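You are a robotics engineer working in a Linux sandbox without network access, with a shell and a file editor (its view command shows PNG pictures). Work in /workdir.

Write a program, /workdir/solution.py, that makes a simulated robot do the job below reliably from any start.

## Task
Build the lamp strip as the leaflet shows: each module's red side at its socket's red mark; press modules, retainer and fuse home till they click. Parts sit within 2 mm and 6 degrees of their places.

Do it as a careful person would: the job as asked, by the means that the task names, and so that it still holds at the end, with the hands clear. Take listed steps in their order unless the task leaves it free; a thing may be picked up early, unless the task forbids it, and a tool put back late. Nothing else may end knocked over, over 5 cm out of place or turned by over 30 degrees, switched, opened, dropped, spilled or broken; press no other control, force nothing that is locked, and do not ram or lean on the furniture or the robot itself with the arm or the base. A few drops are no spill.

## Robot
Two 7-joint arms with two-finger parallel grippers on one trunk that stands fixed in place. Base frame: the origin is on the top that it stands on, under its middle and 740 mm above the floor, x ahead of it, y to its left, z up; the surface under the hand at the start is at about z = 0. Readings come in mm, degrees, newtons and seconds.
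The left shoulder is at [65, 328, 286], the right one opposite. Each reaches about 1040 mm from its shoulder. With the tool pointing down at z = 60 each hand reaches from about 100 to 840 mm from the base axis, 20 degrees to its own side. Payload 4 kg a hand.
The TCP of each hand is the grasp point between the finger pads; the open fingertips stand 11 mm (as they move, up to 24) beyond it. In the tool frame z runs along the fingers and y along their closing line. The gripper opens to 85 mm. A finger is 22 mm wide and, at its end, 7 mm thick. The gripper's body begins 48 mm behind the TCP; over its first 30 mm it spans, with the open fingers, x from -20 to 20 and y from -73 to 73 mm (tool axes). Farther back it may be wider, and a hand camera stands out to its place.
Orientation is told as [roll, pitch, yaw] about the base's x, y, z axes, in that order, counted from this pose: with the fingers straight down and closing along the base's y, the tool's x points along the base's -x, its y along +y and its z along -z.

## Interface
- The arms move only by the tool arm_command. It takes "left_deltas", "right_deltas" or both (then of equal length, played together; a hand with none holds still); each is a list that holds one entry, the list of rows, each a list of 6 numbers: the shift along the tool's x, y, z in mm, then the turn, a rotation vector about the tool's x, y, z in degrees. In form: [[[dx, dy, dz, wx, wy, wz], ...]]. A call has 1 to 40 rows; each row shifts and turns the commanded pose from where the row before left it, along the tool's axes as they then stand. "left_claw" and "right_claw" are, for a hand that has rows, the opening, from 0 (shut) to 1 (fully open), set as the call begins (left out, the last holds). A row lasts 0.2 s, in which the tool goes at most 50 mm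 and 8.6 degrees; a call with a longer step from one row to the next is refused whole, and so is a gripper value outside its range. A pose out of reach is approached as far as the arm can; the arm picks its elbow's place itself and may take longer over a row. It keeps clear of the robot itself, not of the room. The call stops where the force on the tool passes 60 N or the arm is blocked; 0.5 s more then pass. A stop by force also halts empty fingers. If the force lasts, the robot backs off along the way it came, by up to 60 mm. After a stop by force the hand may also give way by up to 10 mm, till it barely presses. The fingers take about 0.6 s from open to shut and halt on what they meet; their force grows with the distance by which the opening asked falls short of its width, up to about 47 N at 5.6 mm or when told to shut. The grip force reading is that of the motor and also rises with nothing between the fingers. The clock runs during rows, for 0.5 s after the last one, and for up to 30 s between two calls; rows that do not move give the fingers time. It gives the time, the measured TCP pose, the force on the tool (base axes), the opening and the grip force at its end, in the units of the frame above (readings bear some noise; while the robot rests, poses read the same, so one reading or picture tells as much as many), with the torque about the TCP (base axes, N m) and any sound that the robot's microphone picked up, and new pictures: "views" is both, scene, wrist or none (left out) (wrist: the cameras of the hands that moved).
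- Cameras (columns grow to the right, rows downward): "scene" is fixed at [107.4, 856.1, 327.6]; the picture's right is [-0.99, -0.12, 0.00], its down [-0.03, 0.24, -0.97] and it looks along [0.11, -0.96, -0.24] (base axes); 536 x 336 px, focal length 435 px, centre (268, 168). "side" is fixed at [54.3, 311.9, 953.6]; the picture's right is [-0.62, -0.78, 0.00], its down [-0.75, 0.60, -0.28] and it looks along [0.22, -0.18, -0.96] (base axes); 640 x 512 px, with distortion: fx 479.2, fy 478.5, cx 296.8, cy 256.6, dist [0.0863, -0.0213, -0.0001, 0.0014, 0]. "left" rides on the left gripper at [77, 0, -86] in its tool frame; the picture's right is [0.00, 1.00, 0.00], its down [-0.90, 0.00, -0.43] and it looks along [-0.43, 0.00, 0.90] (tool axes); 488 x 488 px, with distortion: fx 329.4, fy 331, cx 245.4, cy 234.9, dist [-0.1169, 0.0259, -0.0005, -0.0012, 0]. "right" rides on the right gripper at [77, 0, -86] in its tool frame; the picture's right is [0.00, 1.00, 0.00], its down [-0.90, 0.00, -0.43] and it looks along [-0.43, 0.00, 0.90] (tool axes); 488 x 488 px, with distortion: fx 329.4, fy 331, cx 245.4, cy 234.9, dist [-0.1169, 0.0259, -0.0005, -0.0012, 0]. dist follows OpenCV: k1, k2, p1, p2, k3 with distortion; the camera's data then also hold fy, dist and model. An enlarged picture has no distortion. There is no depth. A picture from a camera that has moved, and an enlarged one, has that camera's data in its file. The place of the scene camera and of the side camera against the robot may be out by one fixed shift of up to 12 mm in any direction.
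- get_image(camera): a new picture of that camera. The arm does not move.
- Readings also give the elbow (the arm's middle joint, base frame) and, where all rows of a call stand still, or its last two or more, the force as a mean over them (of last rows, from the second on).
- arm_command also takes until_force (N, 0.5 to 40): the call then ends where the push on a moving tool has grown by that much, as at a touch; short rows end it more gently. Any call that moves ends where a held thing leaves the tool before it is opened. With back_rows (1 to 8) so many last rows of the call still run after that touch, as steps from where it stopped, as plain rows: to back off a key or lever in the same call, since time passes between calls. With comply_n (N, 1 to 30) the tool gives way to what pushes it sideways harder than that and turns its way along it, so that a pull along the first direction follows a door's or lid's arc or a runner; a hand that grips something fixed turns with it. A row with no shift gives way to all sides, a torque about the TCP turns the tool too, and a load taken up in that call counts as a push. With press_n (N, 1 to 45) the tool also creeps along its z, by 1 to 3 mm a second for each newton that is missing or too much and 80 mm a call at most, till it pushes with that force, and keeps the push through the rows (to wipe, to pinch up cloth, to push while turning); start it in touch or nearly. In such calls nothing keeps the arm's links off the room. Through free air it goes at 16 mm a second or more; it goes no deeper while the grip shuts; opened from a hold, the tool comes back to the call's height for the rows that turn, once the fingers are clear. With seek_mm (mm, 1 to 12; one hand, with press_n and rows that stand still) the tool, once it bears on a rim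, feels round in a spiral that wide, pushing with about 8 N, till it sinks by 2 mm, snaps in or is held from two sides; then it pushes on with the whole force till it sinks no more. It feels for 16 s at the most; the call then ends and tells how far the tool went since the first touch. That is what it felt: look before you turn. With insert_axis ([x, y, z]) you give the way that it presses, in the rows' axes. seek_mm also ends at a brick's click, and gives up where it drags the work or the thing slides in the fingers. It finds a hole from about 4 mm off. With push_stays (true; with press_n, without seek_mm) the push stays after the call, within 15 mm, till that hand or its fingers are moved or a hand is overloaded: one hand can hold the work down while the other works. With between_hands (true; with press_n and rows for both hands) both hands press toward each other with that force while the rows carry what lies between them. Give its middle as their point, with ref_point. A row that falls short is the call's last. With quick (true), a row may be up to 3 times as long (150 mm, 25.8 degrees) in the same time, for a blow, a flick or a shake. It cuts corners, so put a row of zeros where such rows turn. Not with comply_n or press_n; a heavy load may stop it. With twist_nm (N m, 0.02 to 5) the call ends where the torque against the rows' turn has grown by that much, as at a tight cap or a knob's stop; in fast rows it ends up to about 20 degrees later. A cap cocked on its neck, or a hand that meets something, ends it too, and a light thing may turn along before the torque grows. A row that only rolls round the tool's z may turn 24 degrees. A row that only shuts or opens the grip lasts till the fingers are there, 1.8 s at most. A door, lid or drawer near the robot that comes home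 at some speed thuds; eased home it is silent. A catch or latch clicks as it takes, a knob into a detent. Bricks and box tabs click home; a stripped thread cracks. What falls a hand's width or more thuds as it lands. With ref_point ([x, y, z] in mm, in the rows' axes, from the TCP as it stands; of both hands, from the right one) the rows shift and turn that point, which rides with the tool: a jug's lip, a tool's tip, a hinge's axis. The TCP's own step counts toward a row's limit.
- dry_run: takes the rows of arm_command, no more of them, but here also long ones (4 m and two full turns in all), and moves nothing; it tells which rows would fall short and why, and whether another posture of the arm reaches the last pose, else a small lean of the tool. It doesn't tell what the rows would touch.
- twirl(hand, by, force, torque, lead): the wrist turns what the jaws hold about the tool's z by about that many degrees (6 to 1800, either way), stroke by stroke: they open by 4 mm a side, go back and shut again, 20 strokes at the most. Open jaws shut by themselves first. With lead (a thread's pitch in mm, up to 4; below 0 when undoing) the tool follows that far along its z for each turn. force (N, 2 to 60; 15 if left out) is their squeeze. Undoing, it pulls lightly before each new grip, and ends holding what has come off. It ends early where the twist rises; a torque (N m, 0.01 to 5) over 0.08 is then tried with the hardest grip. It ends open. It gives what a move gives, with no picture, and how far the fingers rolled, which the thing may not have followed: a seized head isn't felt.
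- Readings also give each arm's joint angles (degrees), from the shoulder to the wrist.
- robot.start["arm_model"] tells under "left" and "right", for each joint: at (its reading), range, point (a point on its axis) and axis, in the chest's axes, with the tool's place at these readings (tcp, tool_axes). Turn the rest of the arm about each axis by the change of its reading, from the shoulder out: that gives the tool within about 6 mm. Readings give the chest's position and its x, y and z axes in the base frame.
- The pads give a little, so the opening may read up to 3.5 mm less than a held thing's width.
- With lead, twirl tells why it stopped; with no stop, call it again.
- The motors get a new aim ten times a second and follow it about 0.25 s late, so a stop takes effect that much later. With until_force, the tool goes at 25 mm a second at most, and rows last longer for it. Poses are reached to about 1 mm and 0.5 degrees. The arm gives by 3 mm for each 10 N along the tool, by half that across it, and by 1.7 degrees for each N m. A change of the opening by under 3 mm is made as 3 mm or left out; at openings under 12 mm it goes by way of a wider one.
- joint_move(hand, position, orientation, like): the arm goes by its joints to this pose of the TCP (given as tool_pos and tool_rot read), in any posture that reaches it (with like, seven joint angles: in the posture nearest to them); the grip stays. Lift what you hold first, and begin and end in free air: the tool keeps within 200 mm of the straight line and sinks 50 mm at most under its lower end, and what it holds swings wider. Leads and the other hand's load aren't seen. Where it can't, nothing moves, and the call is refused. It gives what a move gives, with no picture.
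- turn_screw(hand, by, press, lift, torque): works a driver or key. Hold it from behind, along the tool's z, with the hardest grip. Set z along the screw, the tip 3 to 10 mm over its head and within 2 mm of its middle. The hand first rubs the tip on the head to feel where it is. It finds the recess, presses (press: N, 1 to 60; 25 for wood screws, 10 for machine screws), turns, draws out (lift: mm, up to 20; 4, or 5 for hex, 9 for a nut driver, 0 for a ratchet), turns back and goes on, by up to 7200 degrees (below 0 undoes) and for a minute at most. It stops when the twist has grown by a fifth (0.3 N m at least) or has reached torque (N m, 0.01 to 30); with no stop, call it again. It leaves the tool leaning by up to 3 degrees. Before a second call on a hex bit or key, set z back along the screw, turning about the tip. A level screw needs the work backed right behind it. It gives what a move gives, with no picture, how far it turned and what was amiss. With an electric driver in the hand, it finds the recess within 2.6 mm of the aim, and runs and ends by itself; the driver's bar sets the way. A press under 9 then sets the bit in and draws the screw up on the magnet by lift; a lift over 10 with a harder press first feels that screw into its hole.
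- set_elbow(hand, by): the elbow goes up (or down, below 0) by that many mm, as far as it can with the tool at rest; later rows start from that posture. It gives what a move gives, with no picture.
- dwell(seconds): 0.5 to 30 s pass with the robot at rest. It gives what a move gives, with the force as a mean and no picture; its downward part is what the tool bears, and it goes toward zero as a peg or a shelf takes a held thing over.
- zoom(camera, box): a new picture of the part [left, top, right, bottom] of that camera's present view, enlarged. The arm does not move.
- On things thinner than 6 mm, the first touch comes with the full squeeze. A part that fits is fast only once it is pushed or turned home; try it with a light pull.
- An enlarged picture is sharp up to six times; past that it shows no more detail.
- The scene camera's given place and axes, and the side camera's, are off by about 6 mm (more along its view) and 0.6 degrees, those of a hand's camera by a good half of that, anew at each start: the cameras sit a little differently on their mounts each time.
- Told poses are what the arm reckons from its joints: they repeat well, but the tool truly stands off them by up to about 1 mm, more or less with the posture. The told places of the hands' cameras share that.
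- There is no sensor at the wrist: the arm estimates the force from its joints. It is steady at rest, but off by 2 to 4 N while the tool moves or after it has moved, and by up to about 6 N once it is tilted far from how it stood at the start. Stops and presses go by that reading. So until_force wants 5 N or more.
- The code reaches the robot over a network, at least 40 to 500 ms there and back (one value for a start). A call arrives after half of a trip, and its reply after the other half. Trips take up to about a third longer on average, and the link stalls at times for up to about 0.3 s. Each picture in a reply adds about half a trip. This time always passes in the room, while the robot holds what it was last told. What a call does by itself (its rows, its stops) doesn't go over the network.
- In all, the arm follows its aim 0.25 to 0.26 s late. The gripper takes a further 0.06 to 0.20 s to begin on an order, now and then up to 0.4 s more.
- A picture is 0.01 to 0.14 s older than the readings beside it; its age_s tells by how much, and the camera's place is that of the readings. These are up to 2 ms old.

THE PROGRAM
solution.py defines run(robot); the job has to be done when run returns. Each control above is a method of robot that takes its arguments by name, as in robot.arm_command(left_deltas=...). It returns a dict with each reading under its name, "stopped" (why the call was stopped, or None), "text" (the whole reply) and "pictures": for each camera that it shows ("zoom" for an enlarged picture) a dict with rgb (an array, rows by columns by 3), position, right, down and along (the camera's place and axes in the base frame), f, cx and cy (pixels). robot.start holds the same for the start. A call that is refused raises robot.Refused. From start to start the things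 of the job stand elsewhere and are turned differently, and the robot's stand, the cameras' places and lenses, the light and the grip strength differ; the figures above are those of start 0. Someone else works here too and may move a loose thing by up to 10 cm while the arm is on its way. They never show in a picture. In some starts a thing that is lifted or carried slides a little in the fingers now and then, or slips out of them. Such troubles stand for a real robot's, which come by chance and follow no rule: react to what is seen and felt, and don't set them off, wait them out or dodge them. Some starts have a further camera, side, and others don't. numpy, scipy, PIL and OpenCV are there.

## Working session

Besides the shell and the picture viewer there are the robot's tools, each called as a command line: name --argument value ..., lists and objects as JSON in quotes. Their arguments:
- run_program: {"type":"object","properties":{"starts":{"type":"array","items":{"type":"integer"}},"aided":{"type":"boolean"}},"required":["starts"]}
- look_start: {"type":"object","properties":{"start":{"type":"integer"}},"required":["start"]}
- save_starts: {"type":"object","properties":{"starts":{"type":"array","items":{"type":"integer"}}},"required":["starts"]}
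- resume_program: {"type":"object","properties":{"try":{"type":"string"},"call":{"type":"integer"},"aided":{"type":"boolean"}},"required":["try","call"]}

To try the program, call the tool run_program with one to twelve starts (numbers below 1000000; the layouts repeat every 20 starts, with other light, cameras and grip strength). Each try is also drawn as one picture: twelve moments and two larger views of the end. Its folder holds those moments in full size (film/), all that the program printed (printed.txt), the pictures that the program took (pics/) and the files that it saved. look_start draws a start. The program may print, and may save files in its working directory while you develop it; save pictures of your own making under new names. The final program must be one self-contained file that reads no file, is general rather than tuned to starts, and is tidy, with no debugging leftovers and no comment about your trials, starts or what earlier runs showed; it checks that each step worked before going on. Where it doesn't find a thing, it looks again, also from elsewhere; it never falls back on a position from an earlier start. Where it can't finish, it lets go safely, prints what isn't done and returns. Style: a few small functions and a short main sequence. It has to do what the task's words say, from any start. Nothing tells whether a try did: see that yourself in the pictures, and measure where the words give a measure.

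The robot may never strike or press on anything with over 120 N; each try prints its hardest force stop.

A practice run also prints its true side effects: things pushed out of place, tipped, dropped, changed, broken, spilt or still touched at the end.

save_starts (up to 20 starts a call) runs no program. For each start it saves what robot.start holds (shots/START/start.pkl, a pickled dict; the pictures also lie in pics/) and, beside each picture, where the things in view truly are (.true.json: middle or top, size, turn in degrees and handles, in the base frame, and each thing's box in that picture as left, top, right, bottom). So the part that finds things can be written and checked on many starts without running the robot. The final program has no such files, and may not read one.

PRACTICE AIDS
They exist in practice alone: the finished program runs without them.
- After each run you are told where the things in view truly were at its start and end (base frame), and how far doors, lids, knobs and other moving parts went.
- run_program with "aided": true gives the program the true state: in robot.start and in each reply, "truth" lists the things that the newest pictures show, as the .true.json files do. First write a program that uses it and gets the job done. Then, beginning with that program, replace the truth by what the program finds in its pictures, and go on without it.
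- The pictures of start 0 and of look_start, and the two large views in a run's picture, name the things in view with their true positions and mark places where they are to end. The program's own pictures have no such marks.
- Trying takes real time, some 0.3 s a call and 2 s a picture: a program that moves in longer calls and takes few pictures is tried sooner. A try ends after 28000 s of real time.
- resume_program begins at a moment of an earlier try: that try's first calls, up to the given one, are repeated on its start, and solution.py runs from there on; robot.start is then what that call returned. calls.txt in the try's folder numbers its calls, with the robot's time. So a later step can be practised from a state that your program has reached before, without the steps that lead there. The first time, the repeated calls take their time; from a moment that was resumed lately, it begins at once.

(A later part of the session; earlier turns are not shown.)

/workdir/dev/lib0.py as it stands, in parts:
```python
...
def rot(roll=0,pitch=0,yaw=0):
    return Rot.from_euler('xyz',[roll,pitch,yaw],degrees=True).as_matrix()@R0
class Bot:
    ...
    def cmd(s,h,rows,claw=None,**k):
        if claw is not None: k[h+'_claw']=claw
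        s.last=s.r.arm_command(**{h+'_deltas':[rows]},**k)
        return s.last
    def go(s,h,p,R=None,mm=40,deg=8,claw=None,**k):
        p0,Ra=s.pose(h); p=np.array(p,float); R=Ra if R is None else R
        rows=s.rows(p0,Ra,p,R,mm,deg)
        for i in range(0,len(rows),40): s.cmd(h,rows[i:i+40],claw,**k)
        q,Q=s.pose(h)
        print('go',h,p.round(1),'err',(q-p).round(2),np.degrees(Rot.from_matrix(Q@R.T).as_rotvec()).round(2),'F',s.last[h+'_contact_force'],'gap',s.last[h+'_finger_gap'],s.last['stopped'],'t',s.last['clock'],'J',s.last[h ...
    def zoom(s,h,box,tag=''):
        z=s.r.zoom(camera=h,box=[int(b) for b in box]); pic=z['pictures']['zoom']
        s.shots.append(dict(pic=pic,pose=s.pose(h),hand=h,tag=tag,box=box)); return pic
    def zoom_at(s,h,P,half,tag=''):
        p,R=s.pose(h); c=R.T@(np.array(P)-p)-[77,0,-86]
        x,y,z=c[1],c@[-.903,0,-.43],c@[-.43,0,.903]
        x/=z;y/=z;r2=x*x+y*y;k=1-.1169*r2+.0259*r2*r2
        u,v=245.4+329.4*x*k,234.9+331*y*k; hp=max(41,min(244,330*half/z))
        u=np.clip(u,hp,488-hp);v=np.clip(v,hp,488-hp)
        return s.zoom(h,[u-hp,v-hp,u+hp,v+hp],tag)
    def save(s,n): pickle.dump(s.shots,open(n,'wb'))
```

View /tmp/a.png

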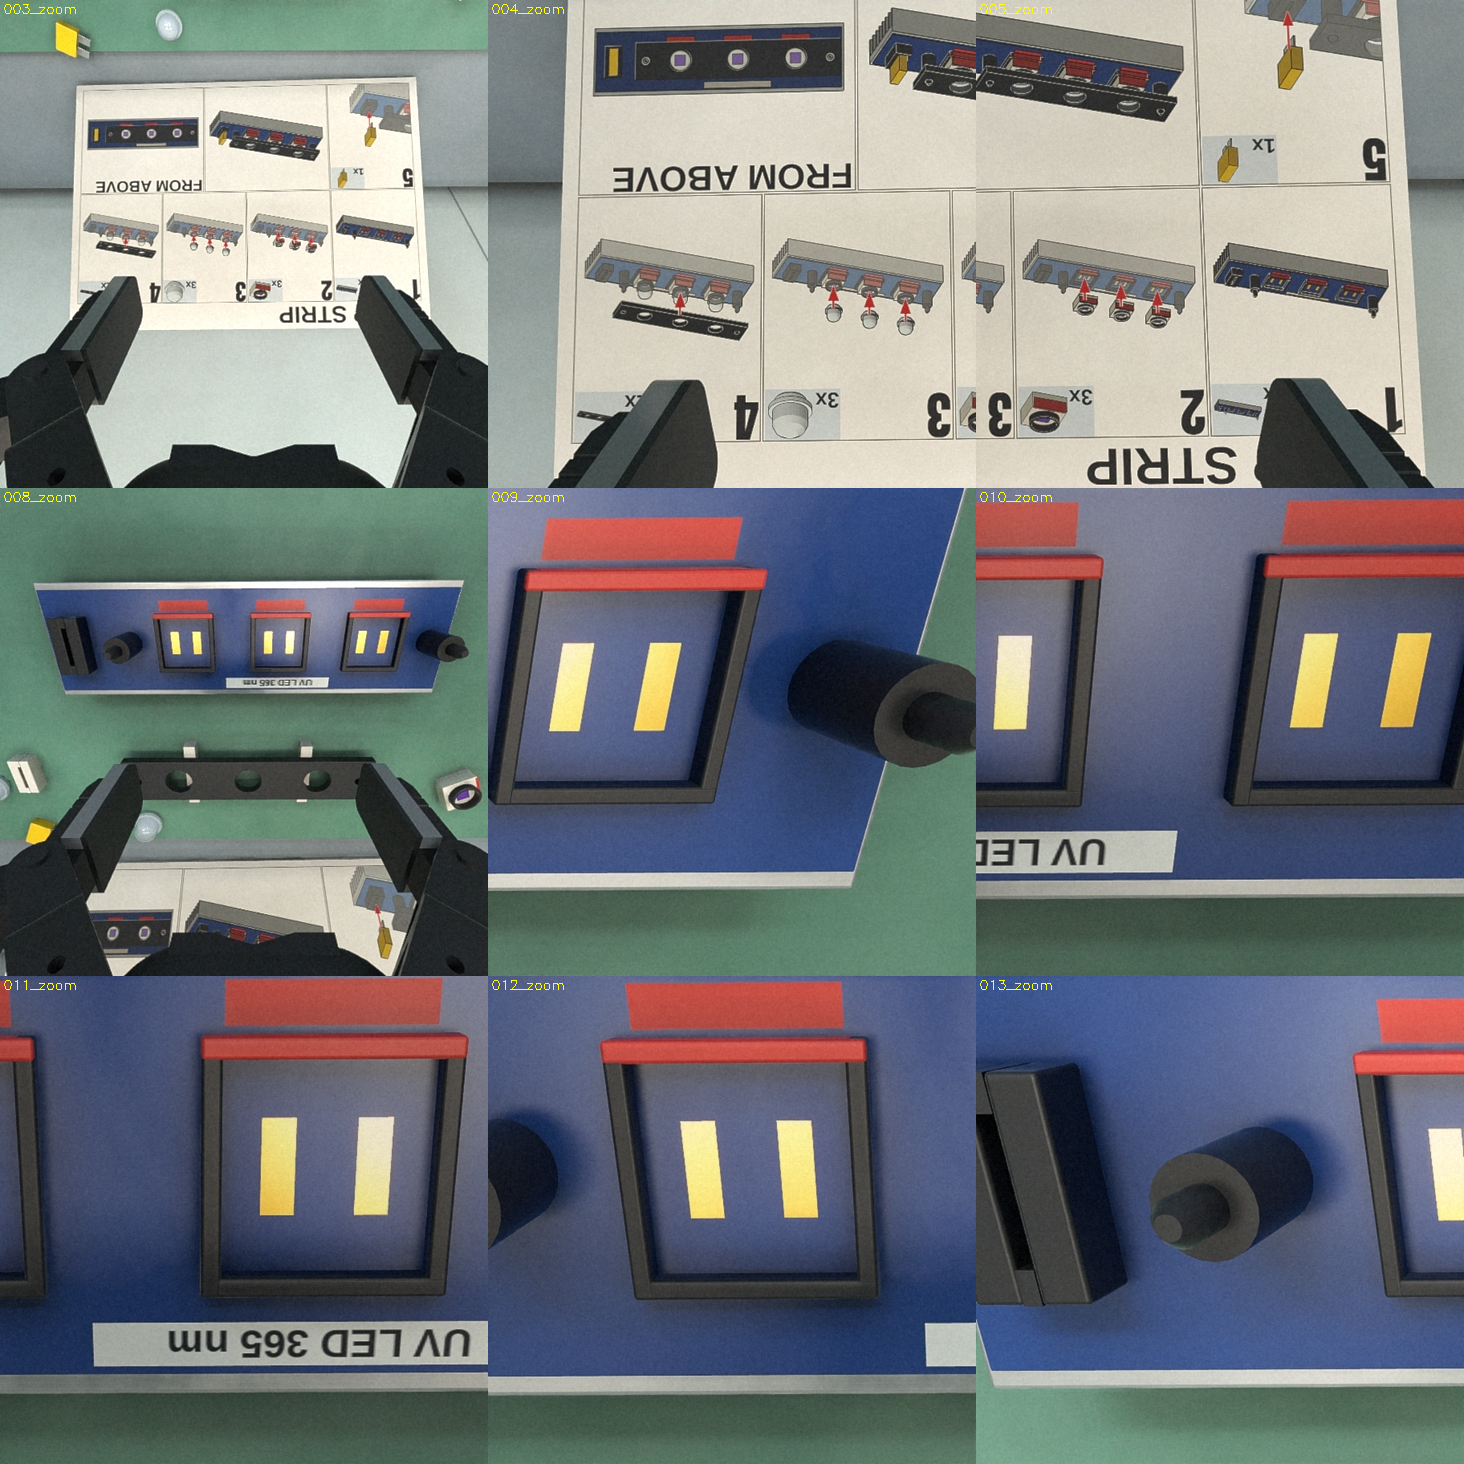

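View /tmp/b.png

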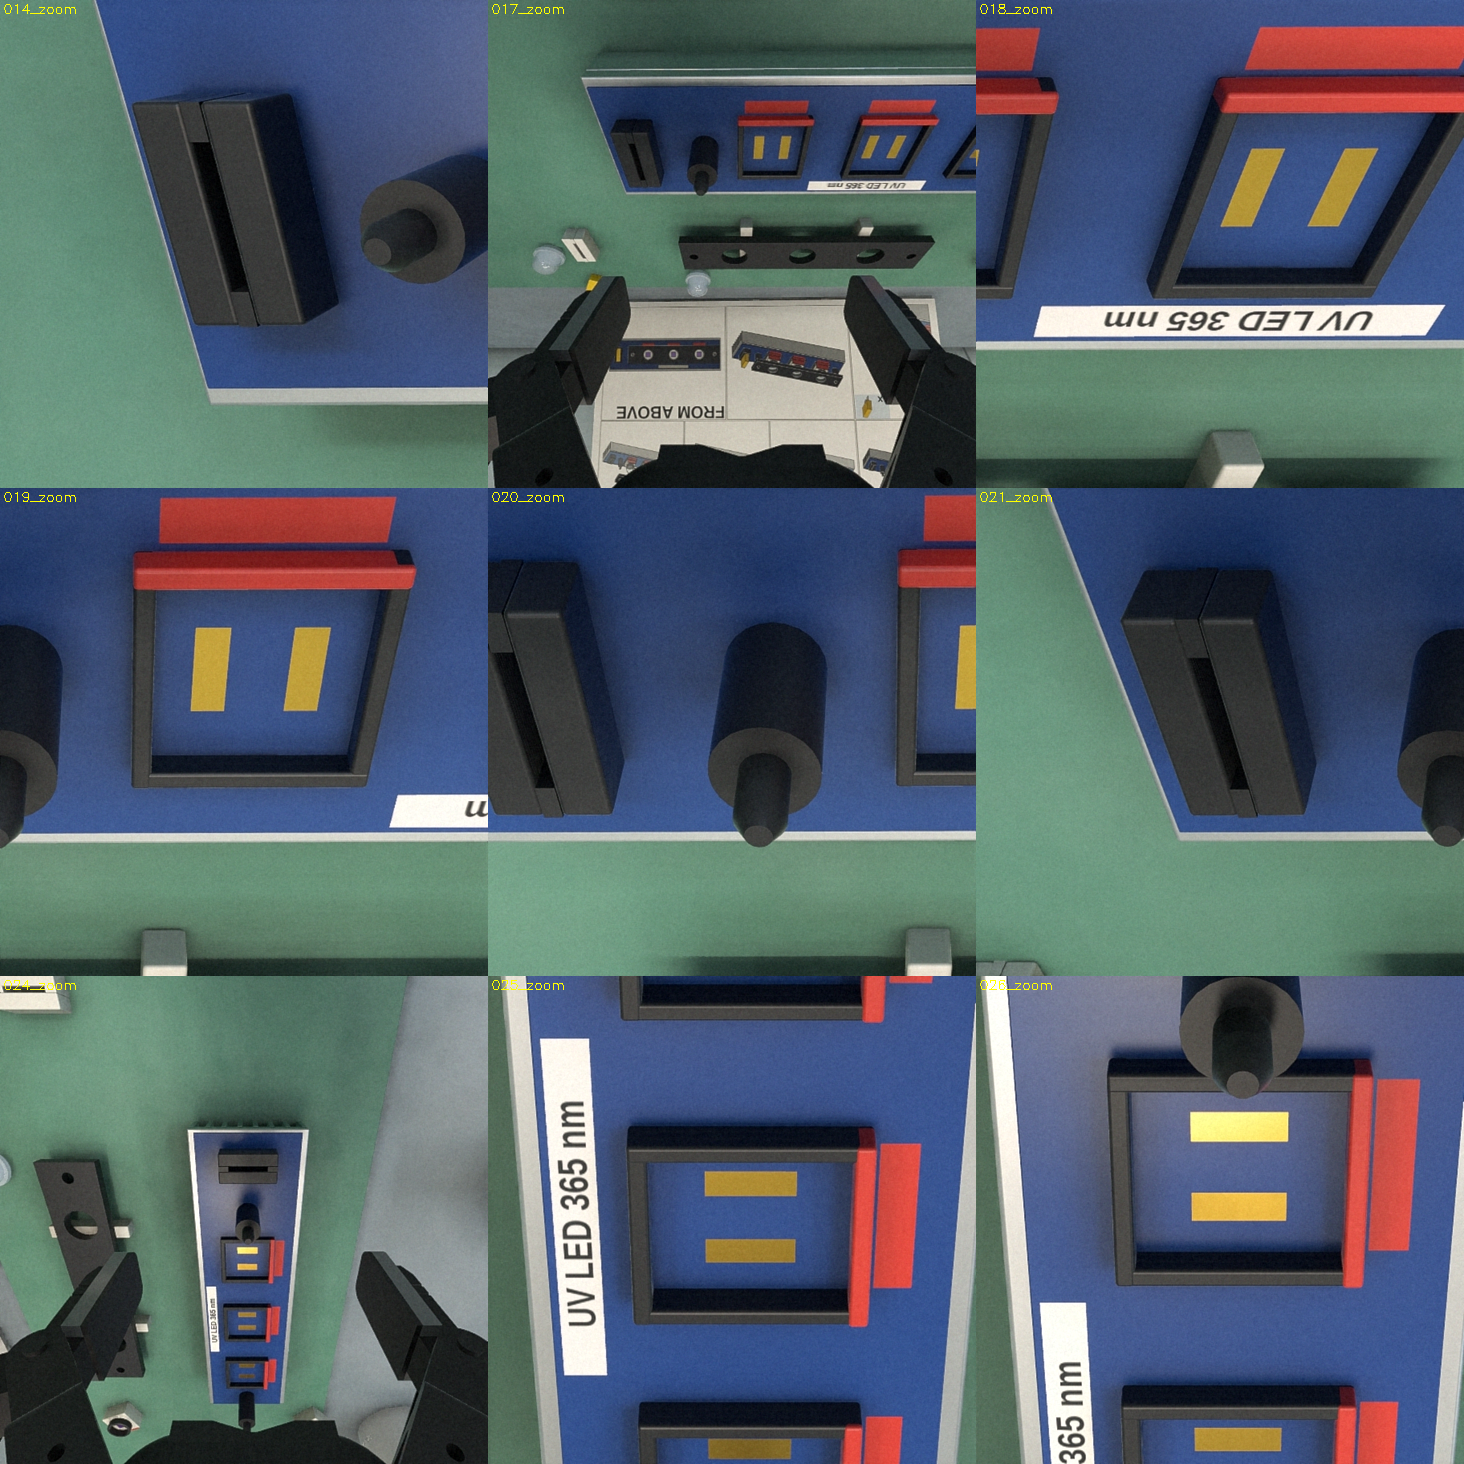

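View /tmp/c.png

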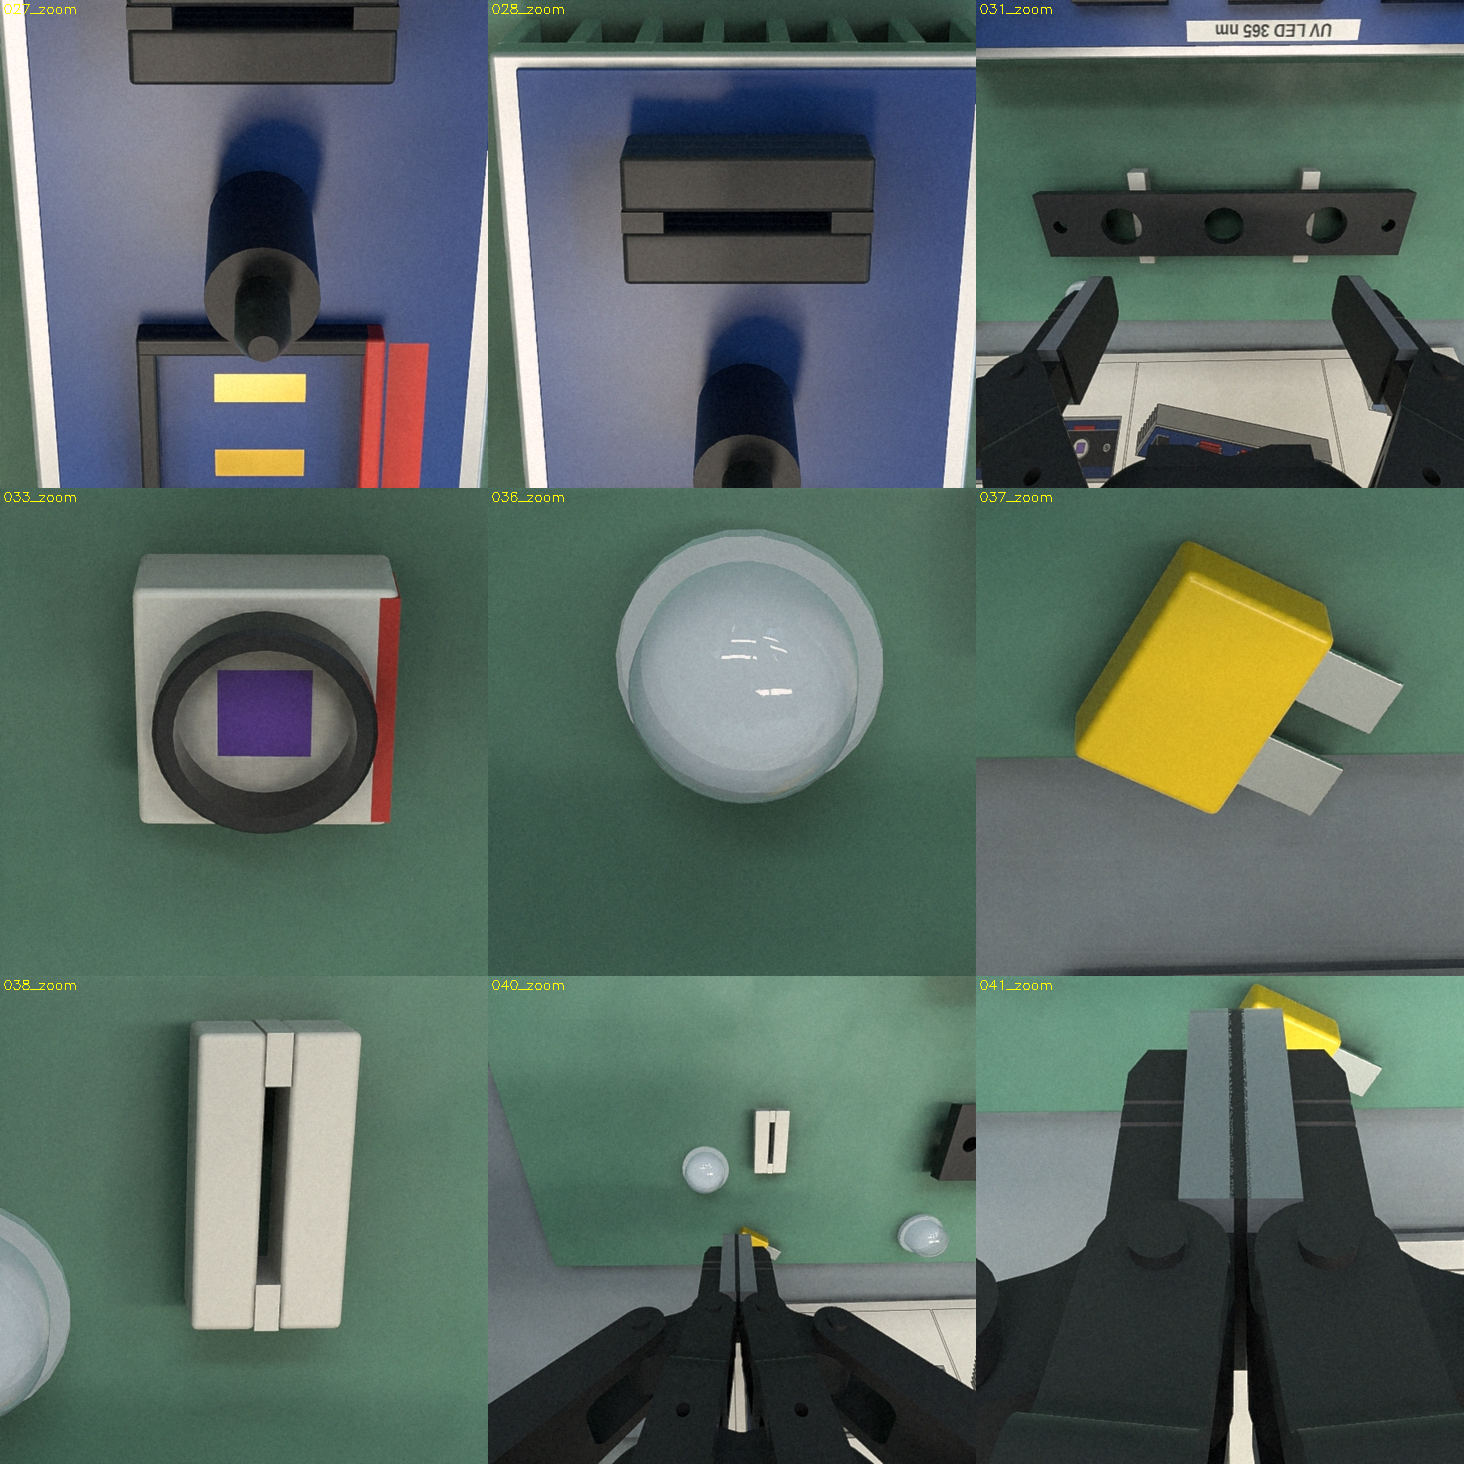

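```bash
cd /workdir; cat > dev/t1.py <<'E'
import pickle, numpy as np, cv2
np.set_printoptions(suppress=True,precision=4,linewidth=170)
S=pickle.load(open('runs/004_start0/explore0.pkl','rb'))
for i,s in enumerate(S):
    p,R=s['pose'];c=s['pic']
    print(i,s['tag'],p,(R.T@(c['position']-p)).round(2),R.T@c['right'],R.T@c['along'],c['f'],c['cx'],c['cy'],c['rgb'].shape)
E
python3 dev/t1.py
```

```text
0 leaf [400.4  70.4 330.1] [ 77.25   0.9  -85.72] [ 0.0022  1.     -0.0045] [-0.4341  0.005   0.9008] 291.2 244.1 234.7 (488, 488, 3)
1 leaf [400.4  70.4 330.1] [ 77.25   0.6  -85.72] [ 0.0019  1.     -0.0045] [-0.4338  0.0049  0.901 ] 655.8 458.0 286.8 (488, 488, 3)
2 leaf [400.4  70.4 330.1] [ 77.25   0.6  -85.72] [ 0.0019  1.     -0.0043] [-0.4337  0.0047  0.901 ] 652.2 30.9 286.8 (488, 488, 3)
3 sink [279.4  89.5 149.4] [ 76.05   1.12 -85.63] [ 0.0022  1.     -0.0022] [-0.4322  0.0029  0.9018] 291.2 244.1 234.7 (488, 488, 3)
4 sink [279.4  89.5 149.4] [ 76.05   1.12 -85.83] [ 0.0023  1.     -0.0023] [-0.4326  0.0031  0.9017] 1153.2 -378.5 520.6 (488, 488, 3)
5 sink [279.4  89.5 149.4] [ 76.05   1.12 -85.73] [ 0.0023  1.     -0.0022] [-0.4326  0.003   0.9017] 1231.5 -155.8 535.5 (488, 488, 3)
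6 sink [279.4  89.5 149.4] [ 76.05   1.12 -85.73] [ 0.0023  1.     -0.0022] [-0.4325  0.0029  0.9017] 1284.4 172.6 545.6 (488, 488, 3)
7 sink [279.4  89.5 149.4] [ 76.05   1.12 -85.73] [ 0.0023  1.     -0.0022] [-0.4325  0.003   0.9017] 1280.5 516.9 545.2 (488, 488, 3)
8 sink [279.4  89.5 149.4] [ 76.05   1.12 -85.73] [ 0.0023  1.     -0.0022] [-0.4326  0.003   0.9017] 1206.3 758.1 529.8 (488, 488, 3)
9 sink [279.4  89.5 149.4] [ 76.05   1.12 -85.73] [ 0.0023  1.     -0.0022] [-0.4326  0.003   0.9017] 1157.2 920.6 518.0 (488, 488, 3)
10 sink [250.9  30.6 130.8] [ 77.1    1.26 -85.18] [ 0.0032  1.     -0.0001] [-0.4329  0.0014  0.9014] 291.2 244.1 234.7 (488, 488, 3)
11 sink [250.9  30.6 130.8] [ 77.19   1.26 -85.  ] [0.0036 1.     0.0006] [-0.4329  0.0011  0.9014] 1006.3 -201.6 489.7 (488, 488, 3)
12 sink [250.9  30.6 130.8] [ 77.15   1.26 -85.09] [0.0037 1.     0.0005] [-0.4329  0.0012  0.9014] 1078.2 111.5 503.6 (488, 488, 3)
13 sink [250.9  30.6 130.8] [ 77.15   1.26 -85.09] [0.0036 1.     0.0004] [-0.4329  0.0012  0.9014] 1079.5 388.1 501.9 (488, 488, 3)
14 sink [250.9  30.6 130.8] [ 77.15   1.26 -85.09] [0.0036 1.     0.0004] [-0.4329  0.0013  0.9014] 1047.0 584.7 497.1 (488, 488, 3)
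15 sink [245.1  -0.2 129.4] [ 75.45  -0.21 -85.37] [0.0015 1.     0.0009] [-0.4307 -0.0001  0.9025] 291.2 244.1 234.7 (488, 488, 3)
16 sink [245.1  -0.2 129.4] [ 75.55  -0.11 -85.47] [0.0011 1.     0.0015] [-0.4306 -0.0007  0.9025] 1509.4 247.6 -330.9 (488, 488, 3)
17 sink [245.1  -0.2 129.4] [ 75.55  -0.11 -85.47] [0.0011 1.     0.0017] [-0.4307 -0.0009  0.9025] 1420.2 247.4 -43.0 (488, 488, 3)
18 sink [245.1  -0.2 129.4] [ 75.55  -0.11 -85.47] [0.0011 1.     0.0015] [-0.4306 -0.0008  0.9025] 1327.4 245.3 206.7 (488, 488, 3)
19 sink [245.1  -0.2 129.4] [ 75.55  -0.11 -85.47] [0.001  1.     0.0015] [-0.4306 -0.0008  0.9025] 1227.1 243.2 396.6 (488, 488, 3)
20 ret [365.2  90.1 100.9] [ 76.66   0.6  -85.4 ] [ 0.0058  1.     -0.0012] [-0.4325  0.0036  0.9016] 291.2 244.1 234.7 (488, 488, 3)
21 mod [383.7 284.9 100.7] [ 76.42   0.35 -85.43] [ 0.001   1.     -0.0008] [-0.4331  0.0012  0.9014] 1514.8 248.0 266.5 (488, 488, 3)
22 lens [ 399.3 -130.4   97.5] [ 76.5    1.55 -85.32] [0.0038 1.     0.0007] [-0.4322  0.001   0.9018] 1680.5 416.5 415.7 (488, 488, 3)
23 fuse [ 399.3 -130.4   97.5] [ 76.6    1.55 -85.42] [0.0038 1.     0.0007] [-0.4323  0.001   0.9017] 1651.2 150.9 -35.5 (488, 488, 3)
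24 stand [ 399.3 -130.4   97.5] [ 76.5    1.55 -85.42] [0.0038 1.     0.0006] [-0.4324  0.0011  0.9016] 1387.8 86.8 533.3 (488, 488, 3)
25 shut [ 399.3 -130.2   97.3] [ 76.6    1.33 -85.53] [ 0.0022  1.     -0.001 ] [-0.4323  0.0019  0.9017] 291.2 244.1 234.7 (488, 488, 3)
26 shut [ 399.3 -130.2   97.3] [ 76.6    1.33 -85.53] [ 0.0022  1.     -0.001 ] [-0.4323  0.0019  0.9017] 964.2 244.5 -43.9 (488, 488, 3)
```

```bash
cd /workdir; cat > dev/t2.py <<'E'
import pickle, numpy as np, cv2
np.set_printoptions(suppress=True,precision=2,linewidth=170)
S=pickle.load(open('runs/004_start0/explore0.pkl','rb'))
def ray(i,u,v):
    c=S[i]['pic']; d=c['along']+c['right']*(u-c['cx'])/c['f']+c['down']*(v-c['cy'])/c['f']
    return c['position'],d/np.linalg.norm(d)
def tri(*obs):
    A=np.zeros((3,3));b=np.zeros(3)
    for o in obs:
        p,d=ray(*o);M=np.eye(3)-np.outer(d,d);A+=M;b+=M@p
    X=np.linalg.solve(A,b)
    return X,[round(np.linalg.norm(np.cross(X-ray(*o)[0],ray(*o)[1])),2) for o in obs]
def at(i,u,v,z):
    p,d=ray(i,u,v);return p+d*(z-p[2])/d[2]
# socket 3 (nearest fuse): pad toward fuse, red side corner, fuse side
print(tri((7,192,145),(12,196,140),(17,312,136)))
print(tri((7,327,145),(12,331,140),(17,310,245)))
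print('peg tip',tri((8,191,252),(13,271,348),(18,262,348)))
print('holder',tri((9,135,104),(14,146,132),(19,386,158)))
for z in (36,38):
  print(z)
  for n,o in dict(pad=[(7,192,145),(7,227,145),(7,289,145),(7,327,145),(7,203,242),(7,330,241)],red=[(7,138,7),(7,353,7),(7,142,53),(7,355,53)],pad2=[(6,262,142),(6,297,142),(6,357,142),(6,393,141),(6,261,239)],label=[(6,93,347),(6,94,390),(5,201,343)],board=[(9,211,388),(19,30,69),(4,365,384)]).items():
    print(n,[at(*q,z)[:2] for q in o])
E
python3 dev/t2.py
```

```text
(array([234.33,  42.6 ,  31.51]), [np.float64(1.8), np.float64(2.04), np.float64(1.25)])
(array([234.22,  62.98,  31.47]), [np.float64(1.5), np.float64(1.77), np.float64(1.16)])
peg tip (array([242.11,  14.6 ,  69.02]), [np.float64(1.96), np.float64(2.01), np.float64(1.22)])
holder (array([224.87, -30.89,  43.41]), [np.float64(1.69), np.float64(1.89), np.float64(0.88)])
36
pad [array([232.51,  42.32]), array([232.51,  47.56]), array([232.5 ,  56.86]), array([232.5 ,  62.55]), array([247.  ,  42.43]), array([246.83,  62.1 ])]
red [array([213.42,  36.67]), array([213.4,  67.5]), array([219.6 ,  36.46]), array([219.58,  67.45])]
pad2 [array([232.16, 104.35]), array([232.16, 109.58]), array([232.16, 118.54]), array([232.01, 123.91]), array([246.59, 104.64])]
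label [array([263.81,  78.27]), array([271.03,  78.25]), array([263.44, 150.56])]
board [array([273.03, -37.41]), array([276.21, -42.37]), array([271.61, 225.91])]
38
pad [array([232.22,  42.81]), array([232.21,  48.  ]), array([232.21,  57.2 ]), array([232.2 ,  62.84]), array([246.56,  42.92]), array([246.4 ,  62.39])]
red [array([213.31,  37.21]), array([213.3 ,  67.74]), array([219.43,  37.01]), array([219.41,  67.69])]
pad2 [array([231.87, 104.22]), array([231.87, 109.39]), array([231.86, 118.26]), array([231.72, 123.58]), array([246.15, 104.5 ])]
label [array([263.2,  78.4]), array([270.35,  78.37]), array([262.83, 149.96])]
board [array([272.33, -36.12]), array([275.87, -42.74]), array([270.93, 224.55])]
```

```bash
cd /workdir; cat > dev/t3.py <<'E'
import pickle, numpy as np, cv2
from scipy.spatial.transform import Rotation as Rot
from scipy.optimize import least_squares
from scipy.ndimage import map_coordinates, gaussian_filter1d
np.set_printoptions(suppress=True,precision=2,linewidth=170)
S=pickle.load(open('runs/004_start0/explore0.pkl','rb'))
def T(p=(0,0,0),w=(0,0,0)):
    M=np.eye(4);M[:3,:3]=Rot.from_rotvec(np.radians(w)).as_matrix();M[:3,3]=p;return M
def camT(c):
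    M=np.eye(4);M[:3,:3]=Rot.from_matrix(np.c_[c['right'],c['down'],c['along']]).as_matrix();M[:3,3]=c['position'];return M
def toolT(s):
    M=np.eye(4);M[:3,3],M[:3,:3]=s['pose'];return M
def proj(c,M,P):
    q=P@M[:3,:3].T+M[:3,3];return q[:,:2]/q[:,2:]*c['f']+[c['cx'],c['cy']]
def rect(cx,cy,w,h,z,ch,n=(5,5)):
    out=[]
    for ax,(L,D) in enumerate([(w,h),(h,w)]):
        for sg in(-1,1):
            for t in np.linspace(-L/2+1,L/2-1,n[ax]):
                p=[t,sg*D/2] if ax==0 else [sg*D/2,t]
                nn=[0,sg] if ax==0 else [sg,0]
                out.append([cx+p[0],cy+p[1],z,*nn,0,*ch])
    return out
def model(g):
    m=[]
    for k in(-1,0,1):
        x=g['x0']+k*g['pitch']
        for s in(-1,1): m+=rect(x+s*g['padx'],g['pady'],g['padw'],g['padh'],0,(.5,.5,-1),(3,6))
        m+=rect(x,g['redy'],g['redw'],g['redh'],0,(1,0,-1),(8,3))
    m+=rect(g['labx'],g['laby'],g['labw'],g['labh'],0,(.6,.4,0),(12,3))
    m+=rect(0,0,g['bw'],g['bh'],0,(-.6,-.4,0),(30,10))
    return np.array(m)
G=dict(x0=-20,pitch=60,padx=7,pady=0,padw=5,padh=14,redy=-22.5,redw=30,redh=6,labx=-20,laby=27.5,labw=70,labh=7,bw=256,bh=67)
def find(c,M,m,rng):
    P=m[:,:3];u=proj(c,M,P);tg=np.cross(m[:,3:6],[0,0,1])
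    t=proj(c,M,P+tg*.1)-u;t/=np.linalg.norm(t,axis=1)[:,None];n=t[:,::-1]*[1,-1]
    d=proj(c,M,P+m[:,3:6]*.1)-u;sc=(d*n).sum(1);n*=np.sign(sc)[:,None];sc=abs(sc)*10
    r=max(3,int(rng*np.median(sc)));k=np.arange(-r,r+.1,.5)
    q=u[:,None,None]+n[:,None,None]*k[None,:,None,None]+t[:,None,None]*np.arange(-2,3)[None,None,:,None]
    im=c['rgb'].astype(float)
    v=sum(map_coordinates(im[...,j],[q[...,1],q[...,0]],order=1,cval=np.nan).mean(2)*m[:,6+j,None] for j in range(3))
    g=-gaussian_filter1d(v,1.5,order=1,axis=1);ok=np.isfinite(g).all(1);g=np.nan_to_num(g)
    i=g[:,1:-1].argmax(1)+1;a,b,cc=[g[np.arange(len(g)),i+j] for j in(-1,0,1)]
    off=k[i]+.5*.5*(a-cc)/np.minimum(a-2*b+cc,-1e-6)
    ok&=(b>5)&(b>=a)&(b>=cc)
    return u+n*off[:,None],n,ok,sc
if __name__=='__main__':
  groups=[range(3,10),range(10,15),range(15,20)]
  # per-group sink pose in the camera, geometry shared
  keys=[k for k in G if k not in('bw',)]
  sink0=T([245,90,38],[0,0,-90])
  x=np.r_[np.zeros(18),[G[k] for k in keys]]
  for gi,(a) in enumerate([(-5.7,3.8),(-5,3),(2,4)]): pass
  x[0:3]=[-4,-5,0]; x[6:9]=[-4,-5,0]; x[12:15]=[4,-1,0]
  import sys
  def Ms(x,gi,i): return np.linalg.inv(camT(S[i]['pic']))@sink0@T(x[gi*6:gi*6+3],x[gi*6+3:gi*6+6])
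  for it,rng in enumerate([4,3,3,2,1.5,1,1,.7]):
    g=dict(G,**dict(zip(keys,x[18:])));m=model(g)
    obs={i:find(S[i]['pic'],Ms(x,gi,i),m,rng) for gi,gr in enumerate(groups) for i in gr}
    def res(x):
        m=model(dict(G,**dict(zip(keys,x[18:]))));o=[]
        for gi,gr in enumerate(groups):
            for i in gr:
                u,n,ok,sc=obs[i];o.append((((proj(S[i]['pic'],Ms(x,gi,i),m[:,:3])-u)*n).sum(1)/sc)[ok])
        return np.concatenate(o+[(x[18:]-[G[k] for k in keys])*(1 if it<3 else .01)])
    r=least_squares(res,x,loss='cauchy',f_scale=max(.1,rng/6),max_nfev=15);x=r.x
    print(len(r.fun),np.median(abs(r.fun)),x[:18])
  print(dict(zip(keys,x[18:].round(2).tolist())))
  ims=[]
  for gi,gr in enumerate(groups):
    for i in list(gr)[:3:2]:
        im=S[i]['pic']['rgb'].copy()
        for u in proj(S[i]['pic'],Ms(x,gi,i),m[:,:3]): cv2.circle(im,tuple((u*16).astype(int)),10,(0,255,0),-1,cv2.LINE_AA,4)
        ims.append(im)
  cv2.imwrite('/tmp/a.png',np.vstack([np.hstack(ims[::2]),np.hstack(ims[1::2])])[...,::-1])
E
python3 dev/t3.py
```

```text
1573 0.10437950404405463 [-3.17 -6.83  3.86  0.37  0.25  0.38 -3.37 -8.37  0.78 -0.05  0.    0.29  6.2  -2.37  4.44  0.08 -0.4   0.37]
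1647 0.09289752941333623 [-3.1  -6.8   3.83  0.21  0.3   0.41 -3.29 -8.48  0.83  0.03  0.1   0.41  6.14 -2.39  4.31  0.09 -0.35  0.4 ]
1646 0.09374229875142086 [-3.1  -6.8   3.83  0.21  0.29  0.42 -3.29 -8.48  0.84  0.03  0.1   0.41  6.14 -2.39  4.32  0.1  -0.35  0.4 ]
1674 0.08700459997135672 [-3.06 -6.78  3.83  0.21  0.32  0.42 -3.25 -8.43  0.81  0.04  0.12  0.43  6.14 -2.38  4.29  0.1  -0.34  0.4 ]
1683 0.08408013815776813 [-3.07 -6.78  3.84  0.22  0.31  0.42 -3.25 -8.43  0.82  0.05  0.13  0.43  6.15 -2.38  4.31  0.09 -0.35  0.4 ]
1706 0.07792440291885572 [-3.04 -6.77  3.82  0.24  0.31  0.42 -3.23 -8.38  0.81 -0.01  0.15  0.47  6.17 -2.4   4.31  0.08 -0.35  0.4 ]
1703 0.07775202596789346 [-3.06 -6.77  3.85  0.22  0.31  0.42 -3.24 -8.39  0.83 -0.02  0.15  0.47  6.17 -2.39  4.33  0.08 -0.36  0.4 ]
1715 0.06910154504819128 [-3.02 -6.76  3.81  0.25  0.31  0.42 -3.21 -8.35  0.81 -0.04  0.17  0.48  6.18 -2.4   4.31  0.06 -0.35  0.4 ]
{'x0': -20.42, 'pitch': 60.18, 'padx': 7.01, 'pady': 0.07, 'padw': 5.1, 'padh': 14.1, 'redy': -22.5, 'redw': 30.13, 'redh': 6.01, 'labx': -20.39, 'laby': 27.08, 'labw': 70.23, 'labh': 7.11, 'bh': 63.88}
```

View /tmp/a.png

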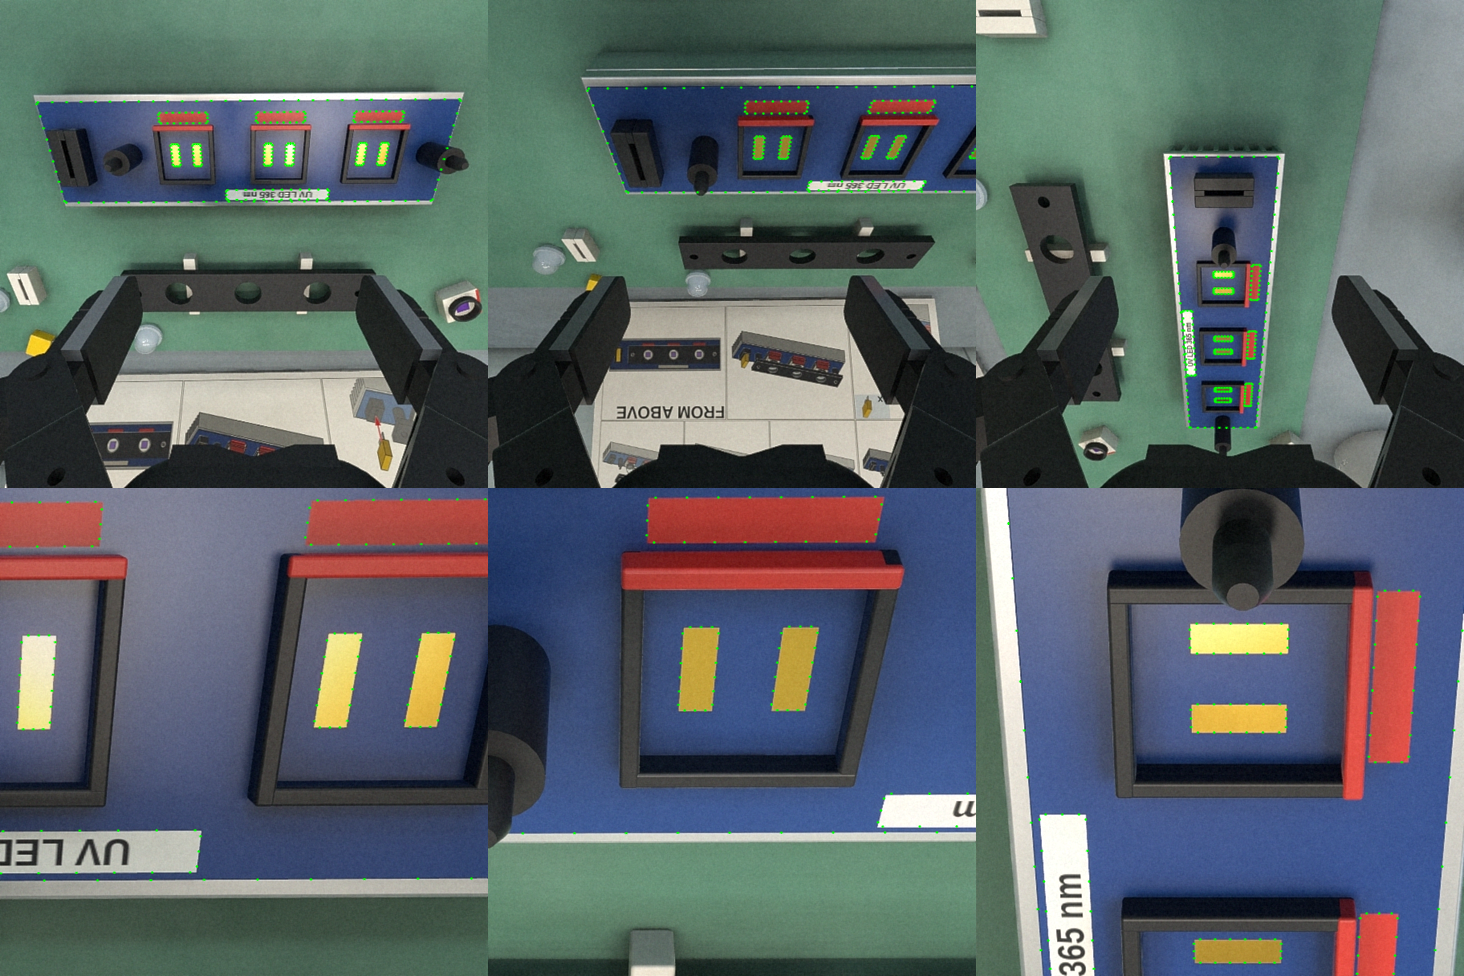

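```bash
cd /workdir; cat dev/lib0.py > solution.py; cat >> solution.py <<'E'
def run(robot):
    b=Bot(robot)
    def shot(h):
        b.zoom(h,[0,0,488,488],'w'); b.zoom_at(h,[245,110,38],85,'z')
        b.shots[-1]['J']=b.last[h+'_joint angles']
    b.go('left',[300,450,300])
    h='right'
    for p,r in [([270,110,170],(0,0,0)),([245,110,170],(0,0,-85)),([245,110,170],(0,0,-170)),([245,110,170],(0,0,-85)),([245,110,170],(0,0,0)),([245,110,170],(0,0,60)),([245,150,110],(0,0,60)),([245,70,110],(0,0,-90)),([250,110,130],(0,-25,0)),([350,110,250],(0,20,0)),([245,0,130],(30,0,-90))]:
        b.go(h,p,rot(*r)); shot(h)
    b.go(h,[300,-250,300],rot(0,0,0))
    h='left'
    for p,r in [([270,110,170],(0,0,0)),([245,110,170],(0,0,85)),([245,110,170],(0,0,170)),([245,110,170],(0,0,85)),([245,110,170],(0,0,0)),([245,110,170],(0,0,-85)),([245,70,110],(0,0,-85)),([245,150,110],(0,0,90)),([250,110,130],(0,-25,0)),([350,110,250],(0,20,0))]:
        b.go(h,p,rot(*r)); shot(h)
    b.go(h,[300,110,150],rot(0,0,0))
    for i in range(4): b.go(h,[300,110,150],rot(0,0,0))
    for i in range(4):
        b.cmd(h,[[.3,.3,.3,0,0,.2]]); print(b.last['left_tool_pos'],b.last['left_tool_rot'])
    for i in range(4):
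        b.cmd(h,[[-.3,-.3,-.3,0,0,-.2]]); print(b.last['left_tool_pos'],b.last['left_tool_rot'])
    for i in range(3):
        b.cmd(h,[[0]*6]*3); print(b.last['left_tool_pos'],b.last['left_tool_rot'])
    print(robot.dry_run(left_deltas=[[[0,0,0,0,0,100],[0,0,0,0,0,100],[-600,0,0,0,0,0]]]))
    print(robot.dry_run(left_deltas=[[[0,100,0,0,0,0],[100,100,0,0,0,0]]]))
    print(robot.dry_run(left_deltas=[[[0,0,0,0,0,20]]]))
    b.save('calib0.pkl')
E
```

```text
(no output)
```

run_program --starts '[0]'

```text
start 0: the program ran to its end; ended at 111 s after 84 calls; force stops 0; side effects: none; picture: runs/005_start0/film.png
truly, at the start (base frame, mm): finned heat sink middle [245.0, 90.0, 40.0], turned -90.0 degrees; frosted lens middle [209.0, -243.0, 19.0], turned 52.0 degrees; frosted lens middle [381.0, -147.0, 19.0], turned 8.0 degrees; frosted lens middle [426.0, -9.0, 19.0], turned -58.0 degrees; white lamp module middle [170.0, 295.0, 16.0], turned 132.0 degrees; white lamp module middle [288.0, 364.0, 16.0], turned 86.0 degrees; white lamp module middle [385.0, 285.0, 16.0], turned -154.0 degrees; black lens retainer middle [365.0, 90.0, 22.0], turned -90.0 degrees; yellow blade fuse middle [443.0, -118.0, 11.0], turned 47.0 degrees; lamp strip leaflet middle [586.0, 71.0, 133.0], turned -89.0 degrees; lamp strip kit board middle [305.0, 90.0, 10.0], turned -90.0 degrees; beige work t-shirt middle [325.0, 686.0, 41.0], its own corners (two of the hem, then the upper outer ends) [[189.0, 730.0, 2.0], [325.0, 705.0, 1.0], [239.0, 609.0, 3.0], [255.0, 765.0, 1.0]], the middle of its top edge [464.0, 677.0, 9.0], 13% lying open
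truly, at the end (base frame, mm): finned heat sink middle [245.0, 90.0, 40.0], turned -90.0 degrees; frosted lens middle [209.0, -243.0, 19.0], turned 52.0 degrees; frosted lens middle [381.0, -147.0, 19.0], turned 8.0 degrees; frosted lens middle [426.0, -9.0, 19.0], turned -58.0 degrees; white lamp module middle [170.0, 295.0, 16.0], turned 132.0 degrees; white lamp module middle [288.0, 364.0, 16.0], turned 86.0 degrees; white lamp module middle [385.0, 285.0, 16.0], turned -154.0 degrees; black lens retainer middle [365.0, 90.0, 22.0], turned -90.0 degrees; yellow blade fuse middle [443.0, -118.0, 11.0], turned 47.0 degrees; lamp strip kit board middle [305.0, 90.0, 10.0], turned -90.0 degrees; lamp strip leaflet middle [586.0, 71.0, 133.0], turned -89.0 degrees
  27.6 -14.6] [-14.28  14.24  62.68] F [-1.4, -0.3, -1.8] gap 85.3 None t 86.1 J [175.0, -41.8, 95.6, 137.2, 60.1, 60.4, -4.9]
go left [350. 110. 250.] err [-0.2  0.3  0.6] [0.09 0.1  0.07] F [-0.8, 0.2, -2.2] gap 85.3 None t 90.0 J [165.4, -64.5, 75.8, 92.7, 42.8, 103.0, 91.4]
go left [300. 110. 150.] err [0.1 0.1 0.1] [ 0.4 -0.6 -0.2] F [-0.2, -0.7, -0.7] gap 85.3 None t 92.5 J [167.6, -59.1, 80.7, 123.6, 59.7, 80.9, 69.0]
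go left [300. 110. 150.] err [ 0.2 -0.5  0. ] [-0.2  0.3 -0.1] F [-0.2, -0.6, -0.6] gap 85.3 None t 93.6 J [166.9, -59.9, 80.3, 123.3, 59.4, 80.8, 69.8]
go left [300. 110. 150.] err [-0.2  0.6 -0.2] [-0.1 -0.2  0.2] F [0.0, -0.4, -0.9] gap 85.3 None t 94.7 J [166.9, -59.4, 80.4, 123.7, 59.6, 80.6, 69.1]
go left [300. 110. 150.] err [-0.3  0.2 -0.3] [-0.2 -0.   0.2] F [-0.1, -0.5, -1.0] gap 85.3 None t 95.8 J [166.9, -59.6, 80.4, 123.6, 59.5, 80.6, 69.2]
go left [300. 110. 150.] err [-0.1 -1.2 -0.1] [ 0.4  0.1 -0.3] F [-0.5, 0.3, -0.9] gap 85.3 None t 96.8 J [167.6, -59.6, 80.8, 123.1, 59.4, 81.1, 69.7]
[299.9, 109.0, 149.9] [0.3, 0.1, -0.3]
[299.9, 110.0, 150.0] [0.3, 0.0, -0.3]
[299.8, 109.9, 149.9] [0.3, 0.1, -0.8]
[299.4, 110.9, 149.0] [0.3, 0.0, -0.8]
[299.4, 109.9, 149.3] [0.4, 0.1, -0.8]
[299.4, 110.0, 149.3] [0.3, 0.1, -0.8]
[300.1, 109.7, 150.3] [0.3, 0.1, -0.2]
[299.9, 109.7, 150.3] [0.3, 0.0, -0.3]
[299.9, 109.7, 150.3] [0.3, 0.1, -0.3]
[299.9, 109.7, 150.3] [0.3, 0.1, -0.3]
[299.9, 109.7, 150.3] [0.3, 0.1, -0.3]
{'stopped': None, 'text': 'left hand would fall short: row 2, 3 (row 2: joint 1, 7 at its end (1 is at the shoulder); short by 1.0 mm and 80.0 degrees; another posture of the arm reaches the last pose)', 'left hand would fall short': 'row 2, 3 (row 2: joint 1, 7 at its end (1 is at the shoulder); short by 1.0 mm and 80.0 degrees; another posture of the arm reaches the last pose)', 'pictures': {}}
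{'stopped': None, 'text': "left hand would fall short: row 2 (row 2: the arm would meet the robot's body; short by 50.0 mm and 0.0 degrees; no clear posture reaches the last pose from here; it does with the tool turned by [-11.0, 11.0, 0.0] degrees about the base axes)", 'left hand would fall short': "row 2 (row 2: the arm would meet the robot's body; short by 50.0 mm and 0.0 degrees; no clear posture reaches the last pose from here; it does with the tool turned by [-11.0, 11.0, 0.0] degrees about the base axes)", 'pictures': {}}
{'stopped': None, 'text': 'every row is in reach', 'every row is in reach': '', 'pictures': {}}
```

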